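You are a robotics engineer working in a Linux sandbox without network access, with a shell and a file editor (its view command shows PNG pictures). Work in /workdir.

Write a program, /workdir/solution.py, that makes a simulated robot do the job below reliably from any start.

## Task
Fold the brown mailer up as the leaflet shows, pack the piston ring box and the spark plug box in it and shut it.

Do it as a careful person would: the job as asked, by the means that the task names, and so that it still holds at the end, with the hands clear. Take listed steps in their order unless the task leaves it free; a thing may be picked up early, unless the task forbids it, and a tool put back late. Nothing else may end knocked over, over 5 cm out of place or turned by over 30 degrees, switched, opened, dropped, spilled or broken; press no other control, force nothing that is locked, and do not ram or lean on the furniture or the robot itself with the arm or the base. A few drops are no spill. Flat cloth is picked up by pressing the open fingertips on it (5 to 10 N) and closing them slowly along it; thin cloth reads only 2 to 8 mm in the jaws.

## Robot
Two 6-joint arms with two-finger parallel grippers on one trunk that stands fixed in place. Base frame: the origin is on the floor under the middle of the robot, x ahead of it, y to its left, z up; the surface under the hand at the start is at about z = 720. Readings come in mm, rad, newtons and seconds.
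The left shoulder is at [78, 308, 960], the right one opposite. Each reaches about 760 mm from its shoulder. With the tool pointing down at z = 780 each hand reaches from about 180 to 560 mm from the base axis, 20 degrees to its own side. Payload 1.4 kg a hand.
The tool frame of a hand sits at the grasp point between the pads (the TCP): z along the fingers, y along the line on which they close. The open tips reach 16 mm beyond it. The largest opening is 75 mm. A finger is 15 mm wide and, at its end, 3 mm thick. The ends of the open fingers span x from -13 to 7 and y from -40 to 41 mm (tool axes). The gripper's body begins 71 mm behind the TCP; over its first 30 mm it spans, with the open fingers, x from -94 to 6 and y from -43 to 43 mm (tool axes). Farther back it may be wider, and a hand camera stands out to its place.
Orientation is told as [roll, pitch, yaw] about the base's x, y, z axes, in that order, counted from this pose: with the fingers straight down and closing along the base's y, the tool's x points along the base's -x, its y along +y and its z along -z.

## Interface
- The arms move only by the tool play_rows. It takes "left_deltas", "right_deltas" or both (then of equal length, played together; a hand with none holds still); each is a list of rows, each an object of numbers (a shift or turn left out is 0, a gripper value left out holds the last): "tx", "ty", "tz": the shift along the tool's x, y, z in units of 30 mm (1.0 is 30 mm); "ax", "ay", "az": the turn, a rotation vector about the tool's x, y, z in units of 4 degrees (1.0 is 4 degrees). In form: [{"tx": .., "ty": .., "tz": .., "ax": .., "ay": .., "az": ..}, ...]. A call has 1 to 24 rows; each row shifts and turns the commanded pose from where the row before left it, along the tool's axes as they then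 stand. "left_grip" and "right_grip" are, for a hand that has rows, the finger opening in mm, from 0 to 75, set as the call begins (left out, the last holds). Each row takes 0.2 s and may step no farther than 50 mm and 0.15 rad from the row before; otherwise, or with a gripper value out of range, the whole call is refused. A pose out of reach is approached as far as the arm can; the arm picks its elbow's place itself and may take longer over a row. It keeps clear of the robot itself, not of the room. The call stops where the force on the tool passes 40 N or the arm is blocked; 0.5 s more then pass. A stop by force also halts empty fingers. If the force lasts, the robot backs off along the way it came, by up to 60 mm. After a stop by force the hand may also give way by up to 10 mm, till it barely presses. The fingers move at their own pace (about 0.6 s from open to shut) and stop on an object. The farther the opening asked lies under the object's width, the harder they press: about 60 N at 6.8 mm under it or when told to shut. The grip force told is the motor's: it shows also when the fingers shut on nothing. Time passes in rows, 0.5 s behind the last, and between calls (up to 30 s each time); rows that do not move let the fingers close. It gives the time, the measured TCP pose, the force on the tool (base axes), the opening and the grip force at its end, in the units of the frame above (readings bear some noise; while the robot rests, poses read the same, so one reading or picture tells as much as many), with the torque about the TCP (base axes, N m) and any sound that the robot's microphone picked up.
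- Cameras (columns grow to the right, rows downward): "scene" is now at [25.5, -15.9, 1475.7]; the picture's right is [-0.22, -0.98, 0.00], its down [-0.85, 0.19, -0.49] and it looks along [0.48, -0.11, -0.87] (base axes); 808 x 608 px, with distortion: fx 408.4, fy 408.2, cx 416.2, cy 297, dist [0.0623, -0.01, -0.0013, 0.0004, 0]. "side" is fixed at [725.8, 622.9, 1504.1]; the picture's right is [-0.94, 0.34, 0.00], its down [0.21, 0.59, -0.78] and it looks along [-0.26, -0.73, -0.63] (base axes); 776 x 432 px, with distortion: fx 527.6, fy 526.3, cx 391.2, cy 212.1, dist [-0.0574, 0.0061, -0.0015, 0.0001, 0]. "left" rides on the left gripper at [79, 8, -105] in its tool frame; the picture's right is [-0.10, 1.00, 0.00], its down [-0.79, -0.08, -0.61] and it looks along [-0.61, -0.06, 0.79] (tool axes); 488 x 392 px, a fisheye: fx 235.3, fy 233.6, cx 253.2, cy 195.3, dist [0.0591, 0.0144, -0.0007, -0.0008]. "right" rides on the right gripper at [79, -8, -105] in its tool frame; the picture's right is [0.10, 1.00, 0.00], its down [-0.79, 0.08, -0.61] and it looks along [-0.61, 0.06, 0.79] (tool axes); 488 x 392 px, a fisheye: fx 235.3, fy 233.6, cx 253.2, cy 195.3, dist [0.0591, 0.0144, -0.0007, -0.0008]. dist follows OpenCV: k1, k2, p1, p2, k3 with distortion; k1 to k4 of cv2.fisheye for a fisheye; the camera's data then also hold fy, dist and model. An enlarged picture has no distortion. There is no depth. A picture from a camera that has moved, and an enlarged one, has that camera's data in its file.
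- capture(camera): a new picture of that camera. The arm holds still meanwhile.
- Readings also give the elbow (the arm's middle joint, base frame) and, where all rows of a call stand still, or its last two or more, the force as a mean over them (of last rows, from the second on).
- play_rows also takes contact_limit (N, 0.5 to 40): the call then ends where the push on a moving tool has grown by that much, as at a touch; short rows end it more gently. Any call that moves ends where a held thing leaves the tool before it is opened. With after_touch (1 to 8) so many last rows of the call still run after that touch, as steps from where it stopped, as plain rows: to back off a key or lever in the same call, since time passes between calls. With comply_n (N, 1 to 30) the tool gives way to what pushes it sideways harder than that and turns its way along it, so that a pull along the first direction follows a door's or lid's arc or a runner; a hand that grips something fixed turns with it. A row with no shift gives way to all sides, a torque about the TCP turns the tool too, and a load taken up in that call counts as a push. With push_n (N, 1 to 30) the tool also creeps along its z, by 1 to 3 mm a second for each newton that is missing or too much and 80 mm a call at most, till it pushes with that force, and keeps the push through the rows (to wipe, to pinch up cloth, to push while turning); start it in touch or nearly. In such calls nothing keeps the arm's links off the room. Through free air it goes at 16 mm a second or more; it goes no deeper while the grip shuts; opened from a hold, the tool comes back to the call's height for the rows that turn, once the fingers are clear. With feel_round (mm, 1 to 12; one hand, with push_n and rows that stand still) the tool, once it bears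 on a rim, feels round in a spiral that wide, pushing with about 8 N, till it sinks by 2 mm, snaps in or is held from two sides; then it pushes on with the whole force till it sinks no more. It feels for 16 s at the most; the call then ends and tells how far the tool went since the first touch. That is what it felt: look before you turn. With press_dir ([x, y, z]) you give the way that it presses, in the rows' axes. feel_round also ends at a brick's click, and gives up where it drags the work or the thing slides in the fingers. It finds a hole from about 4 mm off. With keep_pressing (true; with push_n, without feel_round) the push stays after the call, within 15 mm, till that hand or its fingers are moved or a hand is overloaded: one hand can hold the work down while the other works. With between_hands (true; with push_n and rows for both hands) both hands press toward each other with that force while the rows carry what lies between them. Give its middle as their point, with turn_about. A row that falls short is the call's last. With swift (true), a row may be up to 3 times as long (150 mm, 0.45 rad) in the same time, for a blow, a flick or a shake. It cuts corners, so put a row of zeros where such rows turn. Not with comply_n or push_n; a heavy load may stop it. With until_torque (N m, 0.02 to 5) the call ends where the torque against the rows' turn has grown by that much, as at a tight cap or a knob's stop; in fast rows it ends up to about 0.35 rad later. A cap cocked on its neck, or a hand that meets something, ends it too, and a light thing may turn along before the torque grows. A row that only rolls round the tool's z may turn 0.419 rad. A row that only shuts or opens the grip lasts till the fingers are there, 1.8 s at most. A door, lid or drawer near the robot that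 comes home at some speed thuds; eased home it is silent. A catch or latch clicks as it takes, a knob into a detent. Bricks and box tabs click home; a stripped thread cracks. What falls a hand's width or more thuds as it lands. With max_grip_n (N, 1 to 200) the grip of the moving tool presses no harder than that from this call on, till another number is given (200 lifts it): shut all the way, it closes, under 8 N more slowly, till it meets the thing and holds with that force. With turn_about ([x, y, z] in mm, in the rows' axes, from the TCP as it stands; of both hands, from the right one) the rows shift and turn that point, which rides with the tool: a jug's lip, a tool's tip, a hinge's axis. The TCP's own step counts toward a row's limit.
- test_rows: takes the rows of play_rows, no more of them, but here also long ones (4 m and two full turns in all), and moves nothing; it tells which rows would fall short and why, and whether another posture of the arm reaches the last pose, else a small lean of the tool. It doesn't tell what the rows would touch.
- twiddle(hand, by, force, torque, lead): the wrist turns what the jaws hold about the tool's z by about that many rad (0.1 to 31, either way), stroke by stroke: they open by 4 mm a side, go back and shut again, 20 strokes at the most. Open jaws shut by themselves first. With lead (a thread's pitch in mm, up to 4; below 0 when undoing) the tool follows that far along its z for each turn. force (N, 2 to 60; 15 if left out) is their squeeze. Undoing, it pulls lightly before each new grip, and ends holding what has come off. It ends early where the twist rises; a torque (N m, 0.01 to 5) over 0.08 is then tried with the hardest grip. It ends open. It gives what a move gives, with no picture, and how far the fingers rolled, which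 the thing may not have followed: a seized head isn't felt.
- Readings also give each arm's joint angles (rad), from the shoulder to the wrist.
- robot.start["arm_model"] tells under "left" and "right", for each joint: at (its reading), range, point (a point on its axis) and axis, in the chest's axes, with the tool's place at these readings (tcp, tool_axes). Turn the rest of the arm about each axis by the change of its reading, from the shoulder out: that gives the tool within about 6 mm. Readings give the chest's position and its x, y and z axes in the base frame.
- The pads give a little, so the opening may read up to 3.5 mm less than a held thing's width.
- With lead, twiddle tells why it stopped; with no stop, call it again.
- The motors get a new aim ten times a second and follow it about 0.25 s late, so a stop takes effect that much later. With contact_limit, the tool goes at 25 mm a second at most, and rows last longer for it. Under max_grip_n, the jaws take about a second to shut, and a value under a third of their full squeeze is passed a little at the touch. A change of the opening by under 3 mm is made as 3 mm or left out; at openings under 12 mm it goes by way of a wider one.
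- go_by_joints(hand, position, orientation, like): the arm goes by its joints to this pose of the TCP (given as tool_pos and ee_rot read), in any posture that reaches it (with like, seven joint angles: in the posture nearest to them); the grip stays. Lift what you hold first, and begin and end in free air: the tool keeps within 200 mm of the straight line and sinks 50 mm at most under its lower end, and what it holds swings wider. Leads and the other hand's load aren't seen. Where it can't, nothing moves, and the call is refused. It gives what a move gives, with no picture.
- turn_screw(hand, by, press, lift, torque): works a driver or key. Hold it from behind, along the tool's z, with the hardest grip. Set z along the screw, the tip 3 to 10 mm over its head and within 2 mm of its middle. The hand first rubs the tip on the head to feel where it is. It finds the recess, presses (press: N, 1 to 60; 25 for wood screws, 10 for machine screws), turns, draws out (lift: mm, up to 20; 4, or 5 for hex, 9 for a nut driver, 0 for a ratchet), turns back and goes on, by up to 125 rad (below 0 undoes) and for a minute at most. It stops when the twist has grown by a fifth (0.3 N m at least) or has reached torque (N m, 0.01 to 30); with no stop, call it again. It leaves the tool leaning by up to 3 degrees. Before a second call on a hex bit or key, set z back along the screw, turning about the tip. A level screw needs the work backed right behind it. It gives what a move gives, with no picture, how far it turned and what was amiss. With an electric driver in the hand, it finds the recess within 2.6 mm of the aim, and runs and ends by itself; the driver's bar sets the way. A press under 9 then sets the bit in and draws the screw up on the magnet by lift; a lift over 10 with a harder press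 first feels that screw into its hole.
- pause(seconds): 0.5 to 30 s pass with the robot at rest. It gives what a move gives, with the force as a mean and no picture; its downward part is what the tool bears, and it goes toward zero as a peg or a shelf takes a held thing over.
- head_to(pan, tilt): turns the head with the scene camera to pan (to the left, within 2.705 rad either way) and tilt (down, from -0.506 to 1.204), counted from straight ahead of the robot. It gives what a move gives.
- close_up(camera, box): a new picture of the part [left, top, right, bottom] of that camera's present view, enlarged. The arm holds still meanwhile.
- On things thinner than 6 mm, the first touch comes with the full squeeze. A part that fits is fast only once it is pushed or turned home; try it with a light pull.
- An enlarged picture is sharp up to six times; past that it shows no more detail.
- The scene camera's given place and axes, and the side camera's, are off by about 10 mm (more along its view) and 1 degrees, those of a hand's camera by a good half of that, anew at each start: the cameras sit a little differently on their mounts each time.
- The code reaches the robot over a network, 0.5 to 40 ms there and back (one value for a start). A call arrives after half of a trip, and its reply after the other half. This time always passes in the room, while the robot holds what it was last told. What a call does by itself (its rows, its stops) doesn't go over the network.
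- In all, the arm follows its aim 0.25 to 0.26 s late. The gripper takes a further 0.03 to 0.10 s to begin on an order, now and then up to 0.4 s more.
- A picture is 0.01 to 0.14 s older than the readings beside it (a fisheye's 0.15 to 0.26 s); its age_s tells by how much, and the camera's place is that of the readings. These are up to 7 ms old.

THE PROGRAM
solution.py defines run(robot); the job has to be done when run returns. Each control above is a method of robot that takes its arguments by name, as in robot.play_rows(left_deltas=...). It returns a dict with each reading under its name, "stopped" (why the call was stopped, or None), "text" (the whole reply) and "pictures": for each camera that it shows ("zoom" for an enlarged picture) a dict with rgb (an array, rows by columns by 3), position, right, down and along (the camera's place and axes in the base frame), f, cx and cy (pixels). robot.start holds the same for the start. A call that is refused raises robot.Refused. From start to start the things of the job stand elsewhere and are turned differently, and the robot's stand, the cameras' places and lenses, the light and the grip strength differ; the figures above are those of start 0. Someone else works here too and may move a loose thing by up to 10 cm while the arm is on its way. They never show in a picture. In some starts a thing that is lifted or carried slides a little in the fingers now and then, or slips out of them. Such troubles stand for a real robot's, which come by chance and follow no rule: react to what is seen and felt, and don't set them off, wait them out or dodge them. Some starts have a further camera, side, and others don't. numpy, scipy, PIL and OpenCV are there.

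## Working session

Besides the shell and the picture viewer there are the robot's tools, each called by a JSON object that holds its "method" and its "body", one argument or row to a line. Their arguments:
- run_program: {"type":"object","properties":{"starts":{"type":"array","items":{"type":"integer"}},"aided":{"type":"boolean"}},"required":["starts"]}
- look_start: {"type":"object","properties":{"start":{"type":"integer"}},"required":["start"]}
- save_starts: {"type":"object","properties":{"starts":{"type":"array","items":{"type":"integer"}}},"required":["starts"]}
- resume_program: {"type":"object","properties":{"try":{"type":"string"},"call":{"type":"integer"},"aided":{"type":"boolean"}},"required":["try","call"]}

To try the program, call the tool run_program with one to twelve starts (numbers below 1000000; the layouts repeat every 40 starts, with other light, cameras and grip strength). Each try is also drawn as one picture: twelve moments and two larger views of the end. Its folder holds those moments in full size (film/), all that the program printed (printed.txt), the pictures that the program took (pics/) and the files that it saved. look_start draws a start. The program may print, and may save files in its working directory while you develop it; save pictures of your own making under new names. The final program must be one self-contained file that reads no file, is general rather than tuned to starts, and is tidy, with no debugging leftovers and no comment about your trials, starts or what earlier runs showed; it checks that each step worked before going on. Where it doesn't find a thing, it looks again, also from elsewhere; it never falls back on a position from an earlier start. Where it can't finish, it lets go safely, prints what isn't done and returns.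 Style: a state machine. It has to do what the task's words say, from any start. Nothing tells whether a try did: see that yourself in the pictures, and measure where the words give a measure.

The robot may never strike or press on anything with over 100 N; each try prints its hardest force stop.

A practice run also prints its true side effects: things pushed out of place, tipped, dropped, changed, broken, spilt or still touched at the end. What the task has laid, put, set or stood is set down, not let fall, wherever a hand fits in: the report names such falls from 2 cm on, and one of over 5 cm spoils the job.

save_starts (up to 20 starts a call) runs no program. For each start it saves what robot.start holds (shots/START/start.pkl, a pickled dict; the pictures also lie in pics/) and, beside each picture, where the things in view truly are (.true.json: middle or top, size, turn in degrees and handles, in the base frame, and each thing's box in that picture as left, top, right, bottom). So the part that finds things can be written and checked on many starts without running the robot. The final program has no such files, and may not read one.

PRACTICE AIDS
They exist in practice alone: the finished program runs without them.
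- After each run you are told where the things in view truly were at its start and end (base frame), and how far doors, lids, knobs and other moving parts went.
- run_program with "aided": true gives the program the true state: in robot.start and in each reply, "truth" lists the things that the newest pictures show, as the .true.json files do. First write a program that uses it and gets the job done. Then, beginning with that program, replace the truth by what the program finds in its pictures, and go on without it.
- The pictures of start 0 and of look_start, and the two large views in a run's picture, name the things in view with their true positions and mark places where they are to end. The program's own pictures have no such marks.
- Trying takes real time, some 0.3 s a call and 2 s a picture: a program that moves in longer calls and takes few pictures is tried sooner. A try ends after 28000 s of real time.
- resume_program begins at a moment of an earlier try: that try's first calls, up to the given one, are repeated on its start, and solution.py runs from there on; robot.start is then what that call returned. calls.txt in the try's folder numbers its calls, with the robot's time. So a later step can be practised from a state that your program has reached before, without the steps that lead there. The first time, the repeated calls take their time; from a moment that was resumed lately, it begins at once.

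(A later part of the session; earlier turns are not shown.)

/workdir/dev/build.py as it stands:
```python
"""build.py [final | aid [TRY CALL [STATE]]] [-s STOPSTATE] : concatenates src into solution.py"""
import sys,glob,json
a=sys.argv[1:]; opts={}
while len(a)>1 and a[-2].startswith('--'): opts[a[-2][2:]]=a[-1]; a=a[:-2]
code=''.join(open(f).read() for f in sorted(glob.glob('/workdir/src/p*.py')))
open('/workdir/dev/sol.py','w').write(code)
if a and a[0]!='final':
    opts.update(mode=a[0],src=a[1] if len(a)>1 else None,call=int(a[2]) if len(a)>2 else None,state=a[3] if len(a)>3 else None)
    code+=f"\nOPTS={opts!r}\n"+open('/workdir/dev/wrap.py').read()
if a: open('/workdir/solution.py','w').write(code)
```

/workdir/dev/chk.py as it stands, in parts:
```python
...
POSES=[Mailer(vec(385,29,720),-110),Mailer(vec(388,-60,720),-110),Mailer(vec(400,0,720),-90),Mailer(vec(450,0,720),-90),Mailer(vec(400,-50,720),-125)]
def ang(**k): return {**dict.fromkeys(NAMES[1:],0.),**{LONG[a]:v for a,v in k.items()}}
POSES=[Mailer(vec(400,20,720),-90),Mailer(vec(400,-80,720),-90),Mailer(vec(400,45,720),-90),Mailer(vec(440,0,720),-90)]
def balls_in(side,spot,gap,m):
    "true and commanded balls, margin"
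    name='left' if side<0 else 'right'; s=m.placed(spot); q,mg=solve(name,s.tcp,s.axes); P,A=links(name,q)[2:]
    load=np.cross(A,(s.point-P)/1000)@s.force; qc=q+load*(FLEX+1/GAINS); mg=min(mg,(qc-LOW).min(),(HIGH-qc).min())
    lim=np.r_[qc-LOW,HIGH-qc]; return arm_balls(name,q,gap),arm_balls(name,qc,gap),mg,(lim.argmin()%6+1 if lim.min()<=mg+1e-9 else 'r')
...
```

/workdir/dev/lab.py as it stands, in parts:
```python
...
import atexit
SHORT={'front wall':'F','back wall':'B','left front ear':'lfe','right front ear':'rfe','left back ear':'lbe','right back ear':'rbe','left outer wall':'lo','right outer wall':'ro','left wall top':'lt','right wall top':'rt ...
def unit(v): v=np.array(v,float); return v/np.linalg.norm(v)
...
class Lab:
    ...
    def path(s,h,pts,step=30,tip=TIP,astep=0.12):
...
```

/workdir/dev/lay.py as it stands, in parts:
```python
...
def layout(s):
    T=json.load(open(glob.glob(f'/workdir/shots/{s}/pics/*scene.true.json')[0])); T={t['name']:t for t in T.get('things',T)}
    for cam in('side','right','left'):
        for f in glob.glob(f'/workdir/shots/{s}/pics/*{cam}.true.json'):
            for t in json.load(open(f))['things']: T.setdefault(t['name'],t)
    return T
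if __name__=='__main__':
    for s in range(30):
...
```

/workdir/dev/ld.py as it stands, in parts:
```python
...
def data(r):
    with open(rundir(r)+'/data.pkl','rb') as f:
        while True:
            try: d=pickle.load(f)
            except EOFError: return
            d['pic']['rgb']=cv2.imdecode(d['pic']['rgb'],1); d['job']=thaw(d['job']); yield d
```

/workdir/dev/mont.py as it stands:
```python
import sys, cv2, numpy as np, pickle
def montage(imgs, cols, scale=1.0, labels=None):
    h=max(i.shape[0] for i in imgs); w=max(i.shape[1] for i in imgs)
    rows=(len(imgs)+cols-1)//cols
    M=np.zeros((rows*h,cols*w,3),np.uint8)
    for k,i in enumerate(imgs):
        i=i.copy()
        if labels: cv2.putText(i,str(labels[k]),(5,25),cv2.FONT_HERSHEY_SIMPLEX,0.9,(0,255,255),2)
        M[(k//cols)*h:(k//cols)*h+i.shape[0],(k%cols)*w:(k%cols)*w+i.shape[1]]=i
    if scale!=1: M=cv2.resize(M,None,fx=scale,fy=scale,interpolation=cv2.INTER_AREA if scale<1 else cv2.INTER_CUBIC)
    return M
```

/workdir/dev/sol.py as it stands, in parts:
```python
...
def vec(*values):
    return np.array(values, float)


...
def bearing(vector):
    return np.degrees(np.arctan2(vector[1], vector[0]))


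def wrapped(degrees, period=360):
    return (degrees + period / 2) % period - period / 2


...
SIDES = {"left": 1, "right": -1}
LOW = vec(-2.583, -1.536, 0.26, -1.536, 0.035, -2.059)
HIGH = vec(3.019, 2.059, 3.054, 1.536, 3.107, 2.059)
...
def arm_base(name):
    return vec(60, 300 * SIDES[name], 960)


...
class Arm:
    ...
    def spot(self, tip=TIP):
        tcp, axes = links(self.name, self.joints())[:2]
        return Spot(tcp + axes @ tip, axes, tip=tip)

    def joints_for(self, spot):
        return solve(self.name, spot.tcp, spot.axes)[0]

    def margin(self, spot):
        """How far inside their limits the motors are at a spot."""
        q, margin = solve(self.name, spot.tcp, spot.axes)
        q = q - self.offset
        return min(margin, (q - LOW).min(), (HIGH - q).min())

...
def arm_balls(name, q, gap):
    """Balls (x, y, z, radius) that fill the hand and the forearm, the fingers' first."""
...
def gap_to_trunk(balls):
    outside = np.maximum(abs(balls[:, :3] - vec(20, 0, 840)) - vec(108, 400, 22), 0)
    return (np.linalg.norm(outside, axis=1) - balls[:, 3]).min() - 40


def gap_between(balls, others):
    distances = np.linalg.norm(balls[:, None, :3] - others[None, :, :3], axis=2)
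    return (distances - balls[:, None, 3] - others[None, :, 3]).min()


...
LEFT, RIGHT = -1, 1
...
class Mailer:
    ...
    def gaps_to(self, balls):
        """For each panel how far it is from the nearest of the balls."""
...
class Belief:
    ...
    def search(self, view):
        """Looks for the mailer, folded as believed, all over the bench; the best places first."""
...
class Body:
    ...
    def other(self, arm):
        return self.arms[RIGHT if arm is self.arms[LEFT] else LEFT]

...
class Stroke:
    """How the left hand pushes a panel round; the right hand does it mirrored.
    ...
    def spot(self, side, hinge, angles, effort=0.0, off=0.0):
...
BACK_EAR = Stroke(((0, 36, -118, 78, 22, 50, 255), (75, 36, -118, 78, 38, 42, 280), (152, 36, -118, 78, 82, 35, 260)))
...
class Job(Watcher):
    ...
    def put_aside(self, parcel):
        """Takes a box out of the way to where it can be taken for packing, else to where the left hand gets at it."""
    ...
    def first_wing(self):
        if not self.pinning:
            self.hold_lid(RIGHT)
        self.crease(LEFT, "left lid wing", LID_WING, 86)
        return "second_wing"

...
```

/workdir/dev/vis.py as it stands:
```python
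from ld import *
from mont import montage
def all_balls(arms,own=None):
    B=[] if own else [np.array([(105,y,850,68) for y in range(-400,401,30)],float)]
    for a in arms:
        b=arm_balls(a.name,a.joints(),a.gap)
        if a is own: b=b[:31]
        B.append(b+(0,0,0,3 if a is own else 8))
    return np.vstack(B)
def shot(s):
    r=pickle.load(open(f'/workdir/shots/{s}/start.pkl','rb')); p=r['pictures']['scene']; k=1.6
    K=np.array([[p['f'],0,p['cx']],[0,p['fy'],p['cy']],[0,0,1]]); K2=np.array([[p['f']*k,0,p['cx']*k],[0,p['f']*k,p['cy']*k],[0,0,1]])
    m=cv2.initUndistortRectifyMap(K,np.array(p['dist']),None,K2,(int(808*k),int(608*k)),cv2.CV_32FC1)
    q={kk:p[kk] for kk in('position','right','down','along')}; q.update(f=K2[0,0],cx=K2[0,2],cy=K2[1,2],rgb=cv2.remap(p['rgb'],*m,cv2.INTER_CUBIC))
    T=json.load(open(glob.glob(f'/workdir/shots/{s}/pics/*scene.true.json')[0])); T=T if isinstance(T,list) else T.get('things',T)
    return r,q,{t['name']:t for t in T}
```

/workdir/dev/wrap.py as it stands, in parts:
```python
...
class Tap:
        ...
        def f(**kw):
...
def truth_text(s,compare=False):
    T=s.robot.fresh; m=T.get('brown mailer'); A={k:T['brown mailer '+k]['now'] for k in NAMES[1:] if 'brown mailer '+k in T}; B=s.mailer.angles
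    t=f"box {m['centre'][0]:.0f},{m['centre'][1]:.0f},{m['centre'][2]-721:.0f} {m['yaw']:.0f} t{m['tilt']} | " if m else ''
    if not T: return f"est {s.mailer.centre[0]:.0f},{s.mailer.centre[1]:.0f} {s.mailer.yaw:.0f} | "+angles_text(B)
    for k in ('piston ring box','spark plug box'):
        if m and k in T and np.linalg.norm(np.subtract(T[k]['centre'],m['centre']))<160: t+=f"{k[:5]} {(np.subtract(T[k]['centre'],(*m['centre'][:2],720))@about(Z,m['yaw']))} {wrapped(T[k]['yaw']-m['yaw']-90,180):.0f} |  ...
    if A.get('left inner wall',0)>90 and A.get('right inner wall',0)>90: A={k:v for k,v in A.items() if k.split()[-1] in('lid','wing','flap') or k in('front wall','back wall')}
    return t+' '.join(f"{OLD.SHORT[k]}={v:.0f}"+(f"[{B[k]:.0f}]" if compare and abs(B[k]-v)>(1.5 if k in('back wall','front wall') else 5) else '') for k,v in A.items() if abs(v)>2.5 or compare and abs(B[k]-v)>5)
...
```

```bash
cd /workdir; grep -E "^\[(24[1-9]|25[0-2])\]" runs/077_start6/log.txt | cut -c1-140; grep -E "^\[(28[5-9]|29[0-2])\]" runs/077_start14/log.txt | cut -c1-140; grep -E "^\[(21[4-9]|22[0-1]|249|25[0-4])\]" runs/077_start2/log.txt | cut -c1-140; python3 - <<'E'
import sys; sys.path.insert(0,'/workdir/dev')
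import cv2,glob,numpy as np
from mont import *
F=glob.glob('runs/077_start6/v24[2-9]*')+glob.glob('runs/077_start6/v25[03]*')+glob.glob('runs/077_start14/v28[5-9]*')+glob.glob('runs/077_start14/v29[03]*')
F=sorted(F); print(F)
im=[cv2.imread(f) for f in F]; im=[cv2.resize(i,(530,400)) for i in im]; im=[(255*(i/255.)**.75).astype(np.uint8) for i in im]
cv2.imwrite('view/a.png',montage(im,3,1,[f[9:30] for f in F]))
E
```

```text
[241] r n24 goal [129.8  91.5  46.4] ff [0. 0. 0.] miss [-68.7  -1.  -53.5] rot [0.9 9.1 5.2] F [ 0.3 -2.9  1.1] g 0.0 40.8 | lead [ 0.4  0.
[242] r n5 goal [129.8  91.5  46.4] ff [0. 0. 0.] miss [ 1.8 -0.3 -2.7] rot [-0.1  0.1 -0.2] F [ 0.8 -0.7  0.2] g 0.0 41.1 | lead [ 0.4  0.8
[243] sight r 0.89 corr [-1.7  0.8  2.7]
[244] r n3 goal [104.9 101.6  23.9] ff [0. 0. 0.] miss [ 1.9 -0.6 -1.9] rot [-0.1 -0.3 -0.1] F [ 0.  -2.4  0.1] g 0.0 41.1 | lead [ 0.4  0.8
[245] r n1 goal [104.9 101.6  23.9] ff [0. 0. 0.] miss [-1.5  0.   0.9] rot [-0.6  0.2 -0.3] F [0.4 0.5 0.1] g 0.0 40.8 | lead [-0.3  0.8  0
[246] r n1 goal [104.9 101.6  23.9] ff [0. 0. 0.] miss [-4.1  0.2  0.8] rot [ 0.1  0.4 -0.1] F [-0.5  0.5  0.2] g 0.0 41.1 | lead [-0.6  0.8
[247] r n1 goal [104.9 101.6  23.9] ff [0. 0. 0.] miss [ 2.9  0.9 -0.1] rot [ 0.5 -0.1  0.4] F [ 1.5 -1.   1. ] g 0.0 41.0 | lead [ 0.3  0.8
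[248] r n24 goal [53.6 38.6 34.4] ff [-0.5  0.8 -0.3] miss [-25.8  -9.7 -18.3] rot [ -0.6 -19.1   7.7] F [ 9.4 -1.6  6.2] g 0.0 41.0 | lead 
[249] r n6 goal [53.6 38.6 34.4] ff [-0.5  0.8 -0.3] miss [-12.3 -11.5  -5. ] rot [-2.1  1.3  2.7] F [ 2.9 -0.9  2.3] g 0.0 40.8 | lead [ 0.
[252] r n13 goal [114.6   9.6  65.2] ff [0. 0. 0.] miss [-0.5 -1.5  0.2] rot [0.  0.1 0. ] F [-2.6  1.9 -1. ] g 0.0 41.1 | lead [-0.4 -0.8  
[285] r n10 goal [130.7  91.   46.1] ff [0. 0. 0.] miss [-0.5 -0.1 -0.1] rot [-0.3  0.3  0.2] F [-1.2 -1.1  0.9] g 0.0 40.3 | lead [-0.4  0.
[286] sight r 0.88 corr [0.7 5.4 6. ]
[287] r n3 goal [105.9 101.1  23.6] ff [0. 0. 0.] miss [ 0.1  1.4 -0.4] rot [-0.1 -0.1 -0.2] F [ 0.4 -1.6  1. ] g 0.0 40.1 | lead [ 0.4  0.8
[288] r n24 goal [53.6 39.8 34.7] ff [-0.5  0.8 -0.3] miss [-51.2  -8.8  -8. ] rot [ -0.6 -15.4  10.7] F [12.8  0.5  4.5] g 0.0 39.6 | lead 
[289] r n6 goal [53.6 39.8 34.7] ff [-0.5  0.8 -0.3] miss [-42.1 -31.7 -20. ] rot [-4.6  1.1  9.4] F [16.4 -0.1  7.5] g 0.0 40.0 | lead [ 0.
[292] r n13 goal [114.6  10.9  66. ] ff [0. 0. 0.] miss [0.7 0.7 0.3] rot [-0.1  0.2 -0.1] F [-1.4  0.8 -0.8] g 0.0 40.2 | lead [-0.4 -0.8  
[215] l n22 goal [-133.7   86.5   48. ] ff [0. 0. 0.] miss [ 0.8  0.3 -1.7] rot [-0.3 -0.1  0. ] F [-0.4 -1.   1.1] g 0.0 44.6 | lead [ 0.4 
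[216] sight l 0.82 corr [0.6 2.  2.4]
[217] l n3 goal [-108.9   96.6   25.5] ff [0. 0. 0.] miss [ 1.1  1.4 -1.5] rot [-0.  -0.   0.1] F [-0.6 -2.5  1.5] g 0.0 44.7 | lead [ 0.4  
[218] l n24 goal [-53.7  36.8  33.8] ff [ 0.5  0.9 -0.2] miss [ 26.8  -2.8 -10.1] rot [-1.  14.2 -6.2] F [-5.5 -1.8  2.4] g 0.0 44.5 | lead 
[219] l n5 goal [-53.7  36.8  33.8] ff [ 0.5  0.9 -0.2] miss [10.3  1.6  0.9] rot [-0.1 -1.7 -0.6] F [-3.5 -3.6  0.4] g 0.0 44.5 | lead [ 0.
[250] r n22 goal [130.   90.7  46.3] ff [0. 0. 0.] miss [-0.4  0.7 -1.2] rot [ 0.1 -0.   0.1] F [ 0.7 -0.7  0.5] g 0.0 40.3 | lead [ 0.4  0.
[251] sight r 0.88 corr [-2.1  3.   3.5]
[252] r n3 goal [105.2 100.8  23.8] ff [0. 0. 0.] miss [-0.   1.3 -0.6] rot [-0.  -0.2  0. ] F [ 0.9 -2.8  1.5] g 0.0 40.5 | lead [ 0.4  0.8
[253] r n24 goal [53.6 39.  34.5] ff [-0.5  0.8 -0.3] miss [-20.3   6.8  -5.4] rot [  1.5 -17.2   3.9] F [ 3.1 -0.9  1.2] g 0.0 40.2 | lead 
[254] r n6 goal [53.6 39.  34.5] ff [-0.5  0.8 -0.3] miss [-5.3  2.6  1.9] rot [0.4 1.  0.5] F [ 3.7 -2.3  0.6] g 0.0 40.6 | lead [ 0.4  0.8
['runs/077_start14/v286_right_ears_right.jpg', 'runs/077_start14/v290_pushed_peek.jpg', 'runs/077_start14/v293_right_ears_scene.jpg', 'runs/077_start6/v243_right_ears_right.jpg', 'runs/077_start6/v250_pushed_peek.jpg', 'runs/077_start6/v253_right_ears_scene.jpg']
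```

View /workdir/view/a.png

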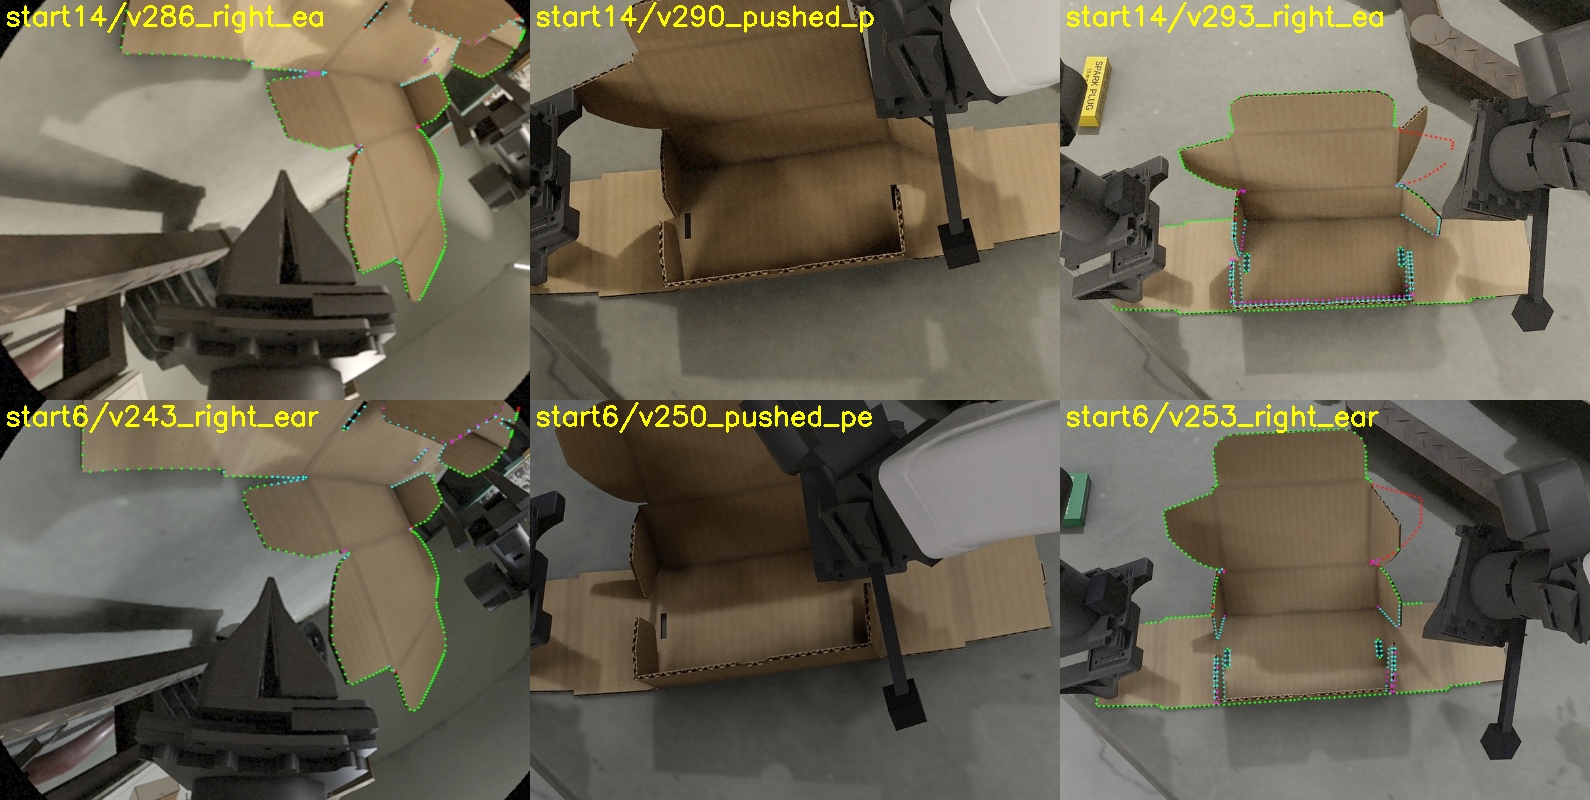

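```bash
cd /workdir; python3 dev/build.py; cat > dev/o_ear.py <<'E'
from opt import *
import sys
keys=(-20,20,75,152)
def stroke(x): return Stroke(tuple((k,36,x[12],x[13],*x[3*i:3*i+3]) for i,k in enumerate(keys)))
def items(S,Bs=(68,76),es=(-20,-5,10,25,45,65,85,105,130,152)):
    out=[]
    for B in Bs:
        for e in es:
            A=ang(B=B,F=75,lfe=89,lbe=e)
            out.append((A,[(LEFT,S.spot(LEFT,'left back ear',A,1,8*(e<0)),0,{'left back ear':0})]))
    return out
def table(S):
    for A,((s,sp,g,_),) in items(S,(72,)):
        b,c,mg,j=balls_in(s,sp,g,POSES[0]); G=replace(POSES[0],angles=A).gaps_to(b)
        print(A['left back ear'],sp.point,' '.join(f"{OLD.SHORT[k]}:{G[k]:.0f}" for k in('left lid wing','lid','back wall','left front ear','front wall','left outer wall','left inner wall')),[round(balls_in(s,sp,g,p)[2],2) for p in POSES])
if __name__=='__main__':
    table(BACK_EAR)
    for x0 in ([-15,52,165,10,52,190,50,50,230,82,38,260],[0,62,250,10,62,240,45,55,230,82,38,260]):
        table(stroke(x0+[-118,78]))
E
cd dev; OMP_NUM_THREADS=1 python3 o_ear.py
```

```text
-20 [-104.6  100.    23.8] lw:9 lid:44 B:37 lfe:101 F:121 lo:47 li:47 [np.float64(0.79), np.float64(0.71), np.float64(0.76), np.float64(0.66)]
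-5 [-115.3   89.4   26.6] lw:18 lid:48 B:39 lfe:96 F:128 lo:40 li:49 [np.float64(0.77), np.float64(0.8), np.float64(0.75), np.float64(0.73)]
10 [-120.3   68.4   29.5] lw:16 lid:49 B:36 lfe:80 F:121 lo:29 li:38 [np.float64(0.8), np.float64(0.96), np.float64(0.78), np.float64(0.82)]
25 [-119.7   55.    32.2] lw:18 lid:49 B:35 lfe:68 F:110 lo:28 li:38 [np.float64(0.86), np.float64(1.04), np.float64(0.83), np.float64(0.88)]
45 [-113.6   40.8   35.3] lw:20 lid:49 B:35 lfe:54 F:95 lo:31 li:43 [np.float64(0.9), np.float64(1.1), np.float64(0.89), np.float64(0.96)]
65 [-103.4   30.9   37.5] lw:17 lid:47 B:34 lfe:41 F:80 lo:34 li:51 [np.float64(0.83), np.float64(1.07), np.float64(0.82), np.float64(1.04)]
85 [-90.6  25.7  38.5] lw:16 lid:44 B:34 lfe:28 F:66 lo:35 li:62 [np.float64(0.78), np.float64(1.07), np.float64(0.76), np.float64(0.98)]
105 [-76.6  25.4  38.5] lw:21 lid:35 B:33 lfe:20 F:53 lo:36 li:75 [np.float64(0.77), np.float64(1.11), np.float64(0.73), np.float64(0.98)]
130 [-63.5  29.9  37. ] lw:25 lid:28 B:29 lfe:23 F:41 lo:39 li:88 [np.float64(0.86), np.float64(0.89), np.float64(0.8), np.float64(1.08)]
152 [-53.6  38.3  34.3] lw:21 lid:18 B:20 lfe:33 F:33 lo:43 li:98 [np.float64(1.02), np.float64(0.62), np.float64(0.95), np.float64(0.98)]
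-20 [-108.8   89.1   23.8] lw:-7 lid:28 B:36 lfe:96 F:140 lo:40 li:54 [np.float64(0.27), np.float64(0.25), np.float64(0.19), np.float64(0.11)]
-5 [-112.   126.    26.6] lw:7 lid:38 B:60 lfe:131 F:175 lo:73 li:81 [np.float64(0.35), np.float64(0.23), np.float64(0.33), np.float64(0.09)]
10 [-119.7   65.    29.5] lw:3 lid:44 B:35 lfe:78 F:120 lo:28 li:39 [np.float64(0.64), np.float64(0.74), np.float64(0.63), np.float64(0.64)]
25 [-119.2   53.9   32.2] lw:16 lid:49 B:35 lfe:68 F:108 lo:28 li:38 [np.float64(0.7), np.float64(0.86), np.float64(0.67), np.float64(0.71)]
45 [-114.3   41.4   35.3] lw:29 lid:49 B:36 lfe:53 F:84 lo:31 li:44 [np.float64(0.76), np.float64(0.99), np.float64(0.76), np.float64(0.89)]
65 [-104.6   31.5   37.5] lw:40 lid:48 B:35 lfe:36 F:58 lo:33 li:46 [np.float64(0.62), np.float64(0.92), np.float64(0.6), np.float64(0.82)]
85 [-91.9  25.8  38.5] lw:44 lid:46 B:35 lfe:20 F:42 lo:34 li:62 [np.float64(0.6), np.float64(0.96), np.float64(0.56), np.float64(0.8)]
105 [-78.6  24.9  38.6] lw:44 lid:43 B:34 lfe:13 F:40 lo:35 li:74 [np.float64(0.67), np.float64(1.08), np.float64(0.61), np.float64(0.87)]
130 [-63.8  29.7  37.1] lw:38 lid:37 B:29 lfe:21 F:42 lo:39 li:88 [np.float64(0.8), np.float64(0.93), np.float64(0.74), np.float64(1.01)]
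152 [-53.5  38.5  34.2] lw:25 lid:23 B:20 lfe:30 F:30 lo:42 li:97 [np.float64(0.96), np.float64(0.68), np.float64(0.89), np.float64(1.05)]
-20 [-106.9   93.9   23.8] lw:34 lid:48 B:38 lfe:100 F:143 lo:42 li:44 [np.float64(0.4), np.float64(0.38), np.float64(0.36), np.float64(0.16)]
-5 [-115.9   82.9   26.6] lw:32 lid:50 B:38 lfe:92 F:135 lo:35 li:44 [np.float64(0.45), np.float64(0.55), np.float64(0.45), np.float64(0.37)]
10 [-119.2   62.7   29.5] lw:25 lid:50 B:35 lfe:76 F:118 lo:26 li:34 [np.float64(0.46), np.float64(0.59), np.float64(0.45), np.float64(0.47)]
25 [-117.9   51.2   32.2] lw:23 lid:50 B:35 lfe:65 F:107 lo:27 li:35 [np.float64(0.51), np.float64(0.69), np.float64(0.49), np.float64(0.53)]
45 [-110.9   38.2   35.3] lw:27 lid:49 B:35 lfe:51 F:90 lo:30 li:30 [np.float64(0.71), np.float64(0.89), np.float64(0.66), np.float64(0.73)]
65 [-101.6   30.1   37.5] lw:39 lid:48 B:35 lfe:36 F:62 lo:33 li:35 [np.float64(0.6), np.float64(0.81), np.float64(0.58), np.float64(0.79)]
85 [-90.7  25.7  38.5] lw:45 lid:46 B:34 lfe:20 F:42 lo:34 li:51 [np.float64(0.56), np.float64(0.89), np.float64(0.52), np.float64(0.75)]
105 [-78.3  25.   38.6] lw:44 lid:44 B:34 lfe:12 F:37 lo:35 li:68 [np.float64(0.62), np.float64(1.02), np.float64(0.57), np.float64(0.82)]
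130 [-63.7  29.7  37.1] lw:38 lid:38 B:29 lfe:19 F:42 lo:38 li:86 [np.float64(0.77), np.float64(0.98), np.float64(0.71), np.float64(0.98)]
152 [-53.5  38.5  34.2] lw:25 lid:23 B:20 lfe:30 F:30 lo:42 li:97 [np.float64(0.96), np.float64(0.68), np.float64(0.89), np.float64(1.05)]
```

```bash
cd /workdir/dev; cat > o_ear2.py <<'E'
from o_ear import *
POSES[3]=Mailer(vec(430,-60,720),-90); EDGES[:]=[152,330,120,200]
x0=[-5,62,250,8,60,242,42,52,240,82,38,260,-118,78]
x=search(lambda x:items(stroke(x),(70,),(-20,0,20,45,75,105,130,152)),x0,[3,1,8,4,2,8,5,3,8,5,3,8,0,0],lo=[-20,50,180,-10,40,180,10,30,180,50,20,180,-118,78],hi=[0,63,300,15,63,300,60,60,300,100,50,300,-118,78],n=260,poses=(0,1,3),pull=.15)
table(stroke(x))
E
time OMP_NUM_THREADS=1 python3 o_ear2.py | sed 's/np.float64//g'
```

```text
[0, 62, 232, 9, 60, 242, 44, 55, 243, 82, 36, 271, -118, 78] ['37:#0 L p3 reachr 0.31', '39:#0 L p0 bench', '46:#5 L p0 lfe 15', '54:#0 L p0 reach5 0.45', '58:#7 L p0 B 19', '65:#1 L p0 lw 22']
-20 [-106.8   94.2   23.8] lw:31 lid:48 B:38 lfe:100 F:143 lo:43 li:36 [(0.45), (0.43), (0.41), (0.32)]
-5 [-116.    82.7   26.6] lw:26 lid:50 B:38 lfe:92 F:135 lo:35 li:44 [(0.47), (0.56), (0.46), (0.49)]
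10 [-119.2   62.6   29.5] lw:22 lid:50 B:35 lfe:75 F:117 lo:26 li:35 [(0.49), (0.61), (0.48), (0.55)]
25 [-117.9   51.4   32.2] lw:22 lid:50 B:35 lfe:65 F:107 lo:27 li:35 [(0.54), (0.7), (0.52), (0.62)]
45 [-111.4   38.7   35.3] lw:24 lid:49 B:35 lfe:51 F:92 lo:30 li:35 [(0.7), (0.94), (0.66), (0.83)]
65 [-100.9   29.9   37.5] lw:32 lid:48 B:34 lfe:36 F:67 lo:33 li:42 [(0.63), (0.83), (0.62), (0.86)]
85 [-89.6  25.6  38.5] lw:41 lid:46 B:34 lfe:21 F:48 lo:34 li:58 [(0.57), (0.89), (0.55), (0.84)]
105 [-77.6  25.2  38.5] lw:42 lid:43 B:34 lfe:14 F:43 lo:35 li:74 [(0.63), (1.01), (0.58), (0.93)]
130 [-63.4  30.   37. ] lw:34 lid:35 B:29 lfe:19 F:38 lo:39 li:87 [(0.78), (0.98), (0.72), (1.12)]
152 [-53.5  38.6  34.2] lw:20 lid:20 B:20 lfe:30 F:33 lo:43 li:97 [(0.97), (0.68), (0.91), (0.83)]
real	0m8.747s
user	0m8.704s
sys	0m0.044s
```

```bash
cd /workdir; cat dev/ld.py dev/lay.py dev/ed.py; python3 - <<'E'
import sys; sys.path.insert(0,'/workdir/dev')
import cv2,glob,numpy as np
from mont import *
from ld import *
D=data('077_start2')
print([(d['n'],d['name'],d['state']) for d in D][-14:])
im=[]
for d in D:
    if d['n'] in (360,361,363,379):
        i=d['pic']['rgb']; im.append(cv2.resize(i[...,::-1],(640,480)))
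D=data('077_start14')
for d in D:
    if d['n'] in (405,408,436): im.append(cv2.resize(d['pic']['rgb'][...,::-1],(640,480)))
cv2.imwrite('view/a.png',cv2.resize(montage(im,3,1,['']*len(im)),None,fx=.8,fy=.8))
E
```

```text
import sys,glob; sys.path.insert(0,'/workdir/dev')
OPTS={}
exec(''.join(open(f).read() for f in sorted(glob.glob('/workdir/src/p*.py')))); exec(open('/workdir/dev/wrap.py').read().replace('def run(','def run_('))
def rundir(r): return sorted(glob.glob('/workdir/runs/*'))[-1] if r=='last' else glob.glob(f'/workdir/runs/{r}*')[0]
def data(r):
    with open(rundir(r)+'/data.pkl','rb') as f:
        while True:
            try: d=pickle.load(f)
            except EOFError: return
            d['pic']['rgb']=cv2.imdecode(d['pic']['rgb'],1); d['job']=thaw(d['job']); yield d
"""true layouts of the saved starts"""
from vis import *
def layout(s):
    T=json.load(open(glob.glob(f'/workdir/shots/{s}/pics/*scene.true.json')[0])); T={t['name']:t for t in T.get('things',T)}
    for cam in('side','right','left'):
        for f in glob.glob(f'/workdir/shots/{s}/pics/*{cam}.true.json'):
            for t in json.load(open(f))['things']: T.setdefault(t['name'],t)
    return T
if __name__=='__main__':
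    for s in range(30):
        T=layout(s); print(s,{n:(T[n]['centre'][:2],T[n].get('size'),T[n].get('yaw')) if s==3 else T[n]['centre'][:2] for n in T if not n.startswith('brown') and 'box' not in n and (s==3 or n in('lapping stick','leaflet','wire brush'))})
def sub(f,a,b,n=1):
    s=open(f).read(); assert s.count(a)>=1,(f,a); open(f,'w').write(s.replace(a,b) if n==0 else s.replace(a,b,n))
def between(f,a,b,new):
    s=open(f).read(); i=s.index(a); j=s.index(b,i); open(f,'w').write(s[:i]+new+s[j:])
P1,P2,P3,P4,P5=['/workdir/src/'+n for n in('p1_arm.py','p2_mailer.py','p3_sight.py','p4_motion.py','p5_job.py')]
[(329, 'close_up', 'left_side'), (342, 'close_up', 'left_side'), (356, 'close_up', 'left_side'), (359, 'close_up', 'pack'), (360, 'close_up', 'pack'), (361, 'close_up', 'pack'), (363, 'capture', 'pack'), (370, 'close_up', 'recover'), (371, 'close_up', 'recover'), (372, 'close_up', 'recover'), (375, 'close_up', 'pack'), (376, 'close_up', 'pack'), (377, 'close_up', 'pack'), (379, 'capture', 'pack')]
```

View /workdir/view/a.png

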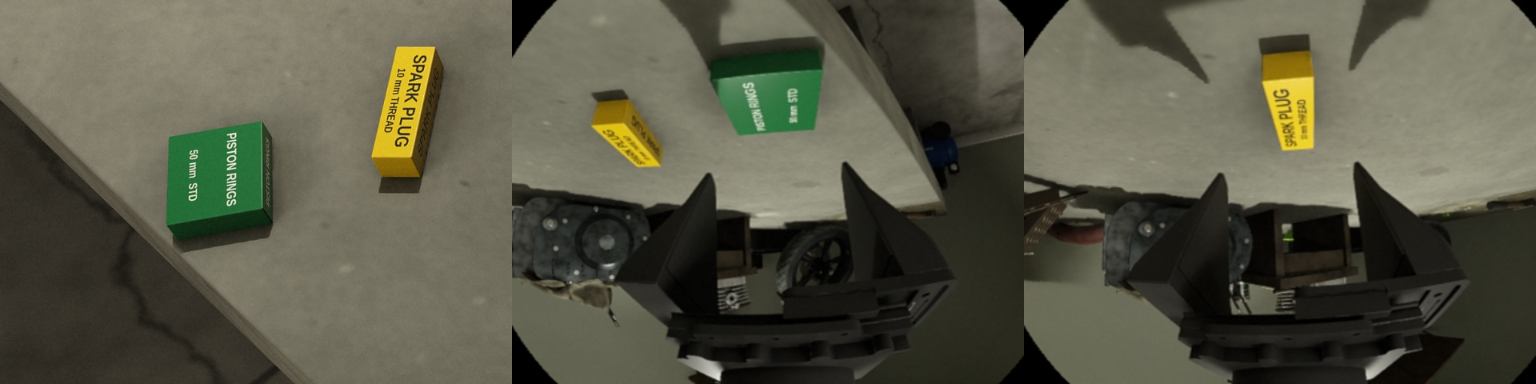

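```bash
cd /workdir; grep -E "^\[(2[1-9]|3[0-9]|4[0-1])\]" runs/077_start0/log.txt | cut -c1-130 | grep -v " n1 "; echo; grep -E "^\[(39|4[0-9]|7[6-9]|8[0-6]|10[0-9])\]" runs/077_start3/log.txt | cut -c1-130| grep -v " n1 "; python3 - <<'E'
import sys; sys.path.insert(0,'/workdir/dev')
from lay import *
for d in data('077_start0'):
    t=d['truth'].get('spark plug box')
    if t and d['name']=='close_up': print(d['n'],t['centre'],t['yaw'],end=' | ')
print()
for d in data('077_start3'):
    t=d['truth'].get('piston ring box')
    if t and d['name']=='close_up': print(d['n'],t['centre'],t['yaw'],end=' | ')
print()
for s in range(30):
    T=layout(s); o=[]
    for k in('piston ring box','spark plug box'):
        c=vec(*T[k]['centre']); D=[np.linalg.norm((c-arm_base(n))[:2]) for n in SIDES]; n=list(SIDES)[int(np.argmin(D))]
        o.append(f"{k[0]} {c[0]:.0f},{c[1]:.0f} {n[0]}{min(D):.0f} a{wrapped(T[k]['yaw']-bearing(c-arm_base(n)),180):.0f}")
    print(s,' | '.join(o),end='   ##  ' if s%2==0 else '\n')
E
```

```text
[21] l n18 goal [-417.9  -14.1   45. ] ff [0. 0. 0.] miss [-0.6 -0.5 -1.8] rot [-0.1  0.2  0.1] F [ 1.9 -0.6  1.7] g 0.0 45.8 | le
[23] l n2 goal [-413.   -15.8   27. ] ff [0. 0. 0.] miss [ 0.3 -0.1 -1.5] rot [ 0.1 -0.1  0.2] F [-0.1 -0.2  0.5] g 0.0 46.0 | lea
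[24] l n4 goal [-413.   -15.8   20. ] ff [ 0.  0. -6.] miss [ 0.1  2.3 -0.3] rot [ 0.5  0.1 -0.2] F [ 1.1 -3.5  8.2] g 0.0 46.3 | 
[25] l n10 goal [-371.9  -78.5   20. ] ff [ 1.8 -2.8 -6. ] miss [-9.3  7.1 14.2] rot [2.5 1.7 0.6] F [-2.2  4.2  2. ] g 0.0 45.8 |
[26] l n5 goal [-362.6  -85.6   50. ] ff [0. 0. 0.] miss [-1.5 -1.5  0.3] rot [ 0.2 -0.  -0.3] F [ 0.3 -0.3 -2.2] g 0.0 46.2 | lea
[27] l n18 goal [-313.1 -505.9  185. ] ff [0. 0. 0.] miss [-1.2 -0.5 -0.8] rot [-0.  -0.2 -0.1] F [ 0.3 -0.2 -1.1] g 0.0 45.8 | le
[32] l n17 goal [-402.3  -25.8   45. ] ff [0. 0. 0.] miss [ 1.3 -0.3 -1.4] rot [-0.2 -0.2  0.1] F [ 1.5 -1.6  0.2] g 0.0 46.2 | le
[34] l n2 goal [-396.9  -30.    27. ] ff [0. 0. 0.] miss [ 2.1 -0.9 -2.7] rot [-0.3 -0.1 -0.2] F [-1.   0.5  1.2] g 0.0 46.4 | lea
[36] l n4 goal [-396.9  -30.    20. ] ff [ 0.  0. -6.] miss [-0.2  0.3 -5.7] rot [-0.1 -0.2 -0.1] F [ 0.3 -0.5  9.9] g 0.0 45.8 | 
[37] l n10 goal [-356.4  -93.2   20. ] ff [ 1.8 -2.8 -6. ] miss [-9.9  8.9 17. ] rot [2.4 2.3 0.3] F [-2.6  3.7  3.1] g 0.0 45.8 |
[38] l n5 goal [-346.6 -102.    50. ] ff [0. 0. 0.] miss [-1.6  1.3  4. ] rot [ 0.3  0.3 -0.2] F [-0.1 -0.  -0.4] g 0.0 46.2 | lea
[39] l n14 goal [-313.1 -505.9  185. ] ff [0. 0. 0.] miss [-2.7  0.8  1.6] rot [0.2 0.2 0. ] F [ 0.5  0.4 -0.2] g 0.0 45.7 | lead 

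[39] r n21 goal [-280.1  110.7   41. ] ff [0. 0. 0.] miss [-1.3 -2.2 -1.5] rot [0.  0.2 0.3] F [ 2.2 -1.7  1.1] g 0.0 40.3 | lead 
[40] sight r 0.70 corr [-3.3  1.3  5.9]
[41] r n2 goal [-277.8  112.5   23. ] ff [0. 0. 0.] miss [ 0.5  0.4 -2.3] rot [-0.2  0.2 -0.2] F [ 3.2 -0.3  2.3] g 0.0 40.2 | lea
[42] r n4 goal [-277.8  112.5   16. ] ff [ 0.  0. -6.] miss [ 0.5  0.7 -0.1] rot [ 0.3  0.3 -0.4] F [-0.2 -0.4  4.6] g 0.0 40.8 | 
[43] r n10 goal [-204.   126.3   16. ] ff [ 3.2  0.6 -6. ] miss [-6.2  0.2 11.5] rot [0.5 1.7 0.2] F [-5.7  0.   2.9] g 0.0 40.4 |
[44] r n6 goal [-197.8  126.1   46. ] ff [0. 0. 0.] miss [-0.1  0.   2.8] rot [-0.1  0.2 -0.2] F [-2.5  0.6 -2.9] g 0.0 40.3 | lea
[45] r n19 goal [273.3 117.  185. ] ff [0. 0. 0.] miss [ 0.3  1.1 -0.2] rot [ 0.2 -0.2 -0.1] F [-0.6  0.6 -0.6] g 0.0 40.5 | lead 
[76] r n19 goal [-264.6  118.1   50.7] ff [0. 0. 0.] miss [-0.7  1.9  3.4] rot [ 0.2  0.7 -0. ] F [ 0.4 -0.   0.5] g 74.9 0.0 | le
[77] sight r 0.66 corr [-0.9 -3.2  1.3]
[78] r n2 goal [-263.   116.5   28.7] ff [0. 0. 0.] miss [0.5 2.9 0.4] rot [ 0.5  0.3 -0. ] F [ 0.4 -0.1 -0.1] g 74.9 0.0 | lead [
[82] r n2 goal [-263.   116.5    8.7] ff [0. 0. 0.] miss [ 2.  -2.2 -3. ] rot [-0.2 -0.1 -0. ] F [ 4.5 -1.8  0.8] g 74.9 0.1 | lea
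[86] r n6 goal [-263.   116.5    8.7] ff [0. 0. 0.] miss [  6.   -4.9 -12.7] rot [-0.6 -1.6  0.6] F [-1.1  0.2 -0.6] g 0.0 0.0 | l
[102] r n2 goal [-264.6  117.6    8.7] ff [0. 0. 0.] miss [ 2.4  0.3 -5.4] rot [-0.6 -0.5 -0.1] F [ 3.8 -1.8  1.6] g 74.9 0.2 | le
[104] r n6 goal [-264.6  117.6    8.7] ff [0. 0. 0.] miss [-0.7  1.   5.5] rot [ 0.4  0.2 -0.1] F [ 2.6 -1.5  0.5] g 54.4 14.0 | l
[105] r n3 goal [-264.6  117.6   50.7] ff [0. 0. 0.] miss [-3.6  1.3  9.5] rot [0.8 1.  0.1] F [-3.8  1.5 -1.7] g 54.4 14.4 | lead
[106] r n15 goal [-193.9 -127.8   50.7] ff [0. 0. 0.] miss [-4.5  0.2  7.3] rot [-0.   1.1 -0. ] F [-2.2 -0.  -1.6] g 54.4 14.3 | 
[107] r n3 goal [-193.9 -127.8   14.7] ff [0. 0. 0.] miss [-2.9  0.3  2.6] rot [ 0.   0.7 -0.1] F [1.2 0.5 1. ] g 54.4 14.8 | lead
[108] r n2 goal [-193.9 -127.8    8.7] ff [ 0.  0. -2.] miss [-1.2  0.8 -1.6] rot [0.  0.2 0.2] F [3.2 0.2 4.2] g 54.4 15.0 | lead
[109] r n2 goal [-193.9 -127.8    8.7] ff [ 0.  0. -2.] miss [ 0.1  0.1 -3.7] rot [ 0.  -0.1  0.2] F [ 0.6 -0.   0.4] g 74.9 0.2 |
5 [645.0, 56.0, 730.0] -91.0 | 6 [645.0, 56.0, 730.0] -91.0 | 17 [645.0, 56.0, 730.0] -91.0 | 18 [645.0, 56.0, 730.0] -91.0 | 19 [645.0, 56.0, 730.0] -91.0 | 20 [645.0, 56.0, 730.0] -91.0 | 28 [623.0, 57.0, 732.0] -92.0 | 29 [623.0, 57.0, 732.0] -92.0 | 30 [623.0, 57.0, 732.0] -92.0 | 31 [623.0, 57.0, 732.0] -92.0 | 51 [612.0, 59.0, 730.0] -104.0 | 52 [612.0, 59.0, 730.0] -104.0 | 53 [612.0, 59.0, 730.0] -104.0 | 54 [612.0, 59.0, 730.0] -104.0 | 62 [612.0, 59.0, 730.0] -104.0 | 63 [612.0, 59.0, 730.0] -104.0 | 64 [612.0, 59.0, 730.0] -104.0 | 65 [612.0, 59.0, 730.0] -104.0 | 75 [613.0, 59.0, 730.0] -104.0 | 76 [613.0, 59.0, 730.0] -104.0 | 77 [613.0, 59.0, 730.0] -104.0 | 78 [613.0, 59.0, 730.0] -104.0 | 87 [615.0, 58.0, 730.0] -105.0 | 88 [615.0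, 58.0, 730.0] -105.0 | 89 [615.0, 58.0, 730.0] -105.0 | 90 [615.0, 58.0, 730.0] -105.0 | 98 [615.0, 58.0, 730.0] -105.0 | 99 [615.0, 58.0, 730.0] -105.0 | 100 [615.0, 58.0, 730.0] -105.0 | 101 [615.0, 58.0, 730.0] -105.0 | 112 [616.0, 58.0, 730.0] -105.0 | 113 [616.0, 58.0, 730.0] -105.0 | 114 [616.0, 58.0, 730.0] -105.0 | 115 [616.0, 58.0, 730.0] -105.0 | 120 [616.0, 58.0, 730.0] -105.0 | 121 [616.0, 58.0, 730.0] -105.0 | 122 [616.0, 58.0, 730.0] -105.0 | 153 [618.0, 58.0, 730.0] -105.0 | 154 [618.0, 58.0, 730.0] -105.0 | 155 [618.0, 58.0, 730.0] -105.0 | 156 [618.0, 58.0, 730.0] -105.0 | 165 [619.0, 58.0, 730.0] -105.0 | 166 [619.0, 58.0, 730.0] -105.0 | 167 [619.0, 58.0, 730.0] -105.0 | 168 [619.0, 58.0, 730.0] -105.0 | 177 [619.0, 57.0, 730.0] -105.0 | 178 [619.0, 57.0, 730.0] -105.0 | 179 [619.0, 57.0, 730.0] -105.0 | 180 [619.0, 57.0, 730.0] -105.0 | 190 [619.0, 57.0, 730.0] -105.0 | 191 [619.0, 57.0, 730.0] -105.0 | 192 [619.0, 57.0, 730.0] -105.0 | 193 [619.0, 57.0, 730.0] -105.0 | 201 [620.0, 57.0, 730.0] -105.0 | 202 [620.0, 57.0, 730.0] -105.0 | 203 [620.0, 57.0, 730.0] -105.0 | 204 [620.0, 57.0, 730.0] -105.0 | 214 [620.0, 57.0, 730.0] -105.0 | 215 [620.0, 57.0, 730.0] -105.0 | 216 [620.0, 57.0, 730.0] -105.0 | 217 [620.0, 57.0, 730.0] -105.0 | 
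5 [723.0, -55.0, 728.0] 37.0 | 6 [723.0, -55.0, 728.0] 37.0 | 17 [723.0, -55.0, 728.0] 37.0 | 18 [723.0, -55.0, 728.0] 37.0 | 19 [723.0, -55.0, 728.0] 37.0 | 20 [723.0, -55.0, 728.0] 37.0 | 37 [723.0, -55.0, 728.0] 37.0 | 38 [723.0, -55.0, 728.0] 37.0 | 46 [718.0, -63.0, 728.0] 37.0 | 47 [718.0, -63.0, 728.0] 37.0 | 48 [718.0, -63.0, 728.0] 37.0 | 49 [718.0, -63.0, 728.0] 37.0 | 58 [710.0, -74.0, 728.0] 37.0 | 59 [710.0, -74.0, 728.0] 37.0 | 60 [710.0, -74.0, 728.0] 37.0 | 61 [710.0, -74.0, 728.0] 37.0 | 72 [709.0, -77.0, 728.0] 37.0 | 73 [709.0, -77.0, 728.0] 37.0 | 74 [709.0, -77.0, 728.0] 37.0 | 75 [709.0, -77.0, 728.0] 37.0 | 93 [709.0, -77.0, 728.0] 37.0 | 94 [709.0, -77.0, 728.0] 37.0 | 95 [709.0, -77.0, 728.0] 37.0 | 
0 p 573,-90 r554 a-36 | s 645,56 l634 a-68   ##  1 p 550,-26 r561 a16 | s 395,146 l369 a-33
2 p 416,168 l380 a-43 | s 618,41 l615 a-58   ##  3 p 723,-55 r707 a17 | s 560,61 l554 a-15
4 p 631,113 l601 a-43 | s 488,114 l467 a-83   ##  5 p 530,145 l495 a-72 | s 362,154 l335 a13
6 p 524,68 l519 a-50 | s 433,175 l393 a-22   ##  7 p 567,3 l588 a-27 | s 585,-164 r542 a-49
8 p 510,228 l456 a50 | s 467,85 l460 a-60   ##  9 p 538,17 l555 a26 | s 621,-60 r610 a-60
10 p 640,-15 r646 a-75 | s 558,60 l553 a12   ##  11 p 557,82 l543 a32 | s 502,199 l453 a72
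12 p 469,181 l426 a38 | s 624,55 l615 a34   ##  13 p 641,46 l634 a-72 | s 447,148 l416 a55
14 p 520,162 l480 a-26 | s 548,-34 r556 a-29   ##  15 p 523,-1 r551 a-41 | s 478,90 l468 a-78
16 p 495,162 l456 a-76 | s 677,36 l671 a27   ##  17 p 544,-30 r554 a26 | s 464,85 l458 a-40
18 p 560,113 l534 a73 | s 527,2 l554 a-13   ##  19 p 646,19 l650 a65 | s 574,-75 r561 a-83
20 p 519,36 l530 a-24 | s 657,-47 r648 a38   ##  21 p 558,156 l518 a79 | s 436,111 l421 a-55
22 p 658,115 l626 a-21 | s 582,36 l585 a63   ##  23 p 449,199 l402 a17 | s 374,113 l365 a88
24 p 589,-36 r591 a-57 | s 437,119 l418 a-69   ##  25 p 580,22 l590 a-31 | s 444,190 l399 a-88
26 p 662,-171 r616 a-22 | s 506,18 l528 a-69   ##  27 p 425,147 l396 a-83 | s 317,111 l319 a-69
28 p 549,23 l562 a31 | s 427,169 l390 a-30   ##  29 p 558,77 l546 a-84 | s 446,228 l393 a35
```

```bash
cd /workdir; grep -E "^\[(10[5-9]|110)\]" runs/077_start3/log.txt | cut -c100-260; python3 - <<'E'
import sys; sys.path.insert(0,'/workdir/dev')
from lay import *
d=[d for d in data('077_start3') if d['n']==97][0]; j=d['job']; p=j.parcels[0]
class Stop(Exception): pass
def carry(parcel,grasp,place):
    a=grasp[0]; print(grasp[1:],place.point,np.round(a.joints_for(place)-a.offset,2),a.margin(place),LOW,HIGH); np.set_printoptions(precision=2); print(a.joints_for(place)-a.offset)
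    b=arm_balls(a.name,a.joints_for(place),75); o=j.other(a); print(gap_to_trunk(b),gap_between(b,arm_balls(o.name,o.wanted,o.gap)))
j.carry=carry; j.put_aside(p)
E
cd dev; OMP_NUM_THREADS=1 python3 dryall.py 0 2 3 4 9 10 12 13 16 19 20 22 26 --stop drag | grep -v "^  "
```

```text
8  1.5 -1.7] g 54.4 14.4 | lead [-0.3 -0.8  0.4  0.6 -0.3  0.7] lack [ 0.1 -0.9  0.3 -0.6  0.2 -0.2]
[-2.2 -0.  -1.6] g 54.4 14.3 | lead [ 0.4 -0.8  0.6 -0.6  0.4  0.8] lack [-0.  -0.5 -0.2 -0.4 -0.  -0. ]
1.2 0.5 1. ] g 54.4 14.8 | lead [ 0.4  0.8 -0.6 -0.6  0.4  0.8] lack [-0.  -0.  -0.2 -0.5  0.1 -0. ]
3.2 0.2 4.2] g 54.4 15.0 | lead [ 0.4  0.8 -0.6 -0.6  0.4  0.8] lack [-0.1  0.4 -0.3 -0.3 -0.2 -0.2]
F [ 0.6 -0.   0.4] g 74.9 0.2 | lead [ 0.4  0.8 -0.6 -0.6  0.4  0.8] lack [-0.   0.6 -0.2 -0.3 -0.2 -0.2]
5 -0.4  0.6] g 74.9 0.1 | lead [0. 0. 0. 0. 0. 0.] lack [-0.  0. -0.  0. -0. -0.]
(np.float64(216.66666666666666), 51) [496.5  65.5 728.7] [ 0.7  1.   1.8 -0.5  1.6 -0. ] 0.8821056836522124 [-2.6 -1.5  0.3 -1.5  0.  -2.1] [3.  2.1 3.1 1.5 3.1 2.1]
[ 0.71  0.96  1.76 -0.45  1.58 -0.01]
158.40807071922978 292.4671530050973
0 e193 [405. -15.] sPULL sl51>648,300 pl51>648,209 | 34c 286r 3s 
2 e306 [400.  10.] pl20>403,376 sPULL sl38>511,406 | 34c 267r 2s 
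3 e255 [410. -95.] sl30>645,209 pPULL pr51>511,80 pl38>646,118 | 45c 337r 4s 
4 e132 [400.  10.] sl30>630,376 pl51>648,285 | 28c 237r 2s 
9 e188 [400. -10.] pl30>645,300 sl51>648,193 | 28c 221r 2s 
10 e216 [405. -55.] sl30>645,239 pl51>648,148 | 28c 211r 2s 
12 e357 [415.  10.] pl20>403,376 sl51>513,407 | 28c 207r 2s 
13 e155 [400.  10.] sl30>645,300 pl51>423,116 pl30>645,209 | 39c 304r 3s 
16 e139 [400.  10.] pl30>645,300 sPULL sl45>647,194 | 34c 277r 3s 
19 e249 [410. -80.] sl51>648,224 pr51>436,21 pl30>645,134 | 40c 307r 3s 
20 e255 [ 410. -100.] pl30>645,194 sr51>527,80 sl38>646,73 | 39c 289r 3s 
22 e193 [405. -20.] sl51>648,285 | 17c 154r 1s 
26 e254 [410. -90.] sl45>647,209 pr45>436,5 pl38>646,118 | 40c 306r 3s 
```

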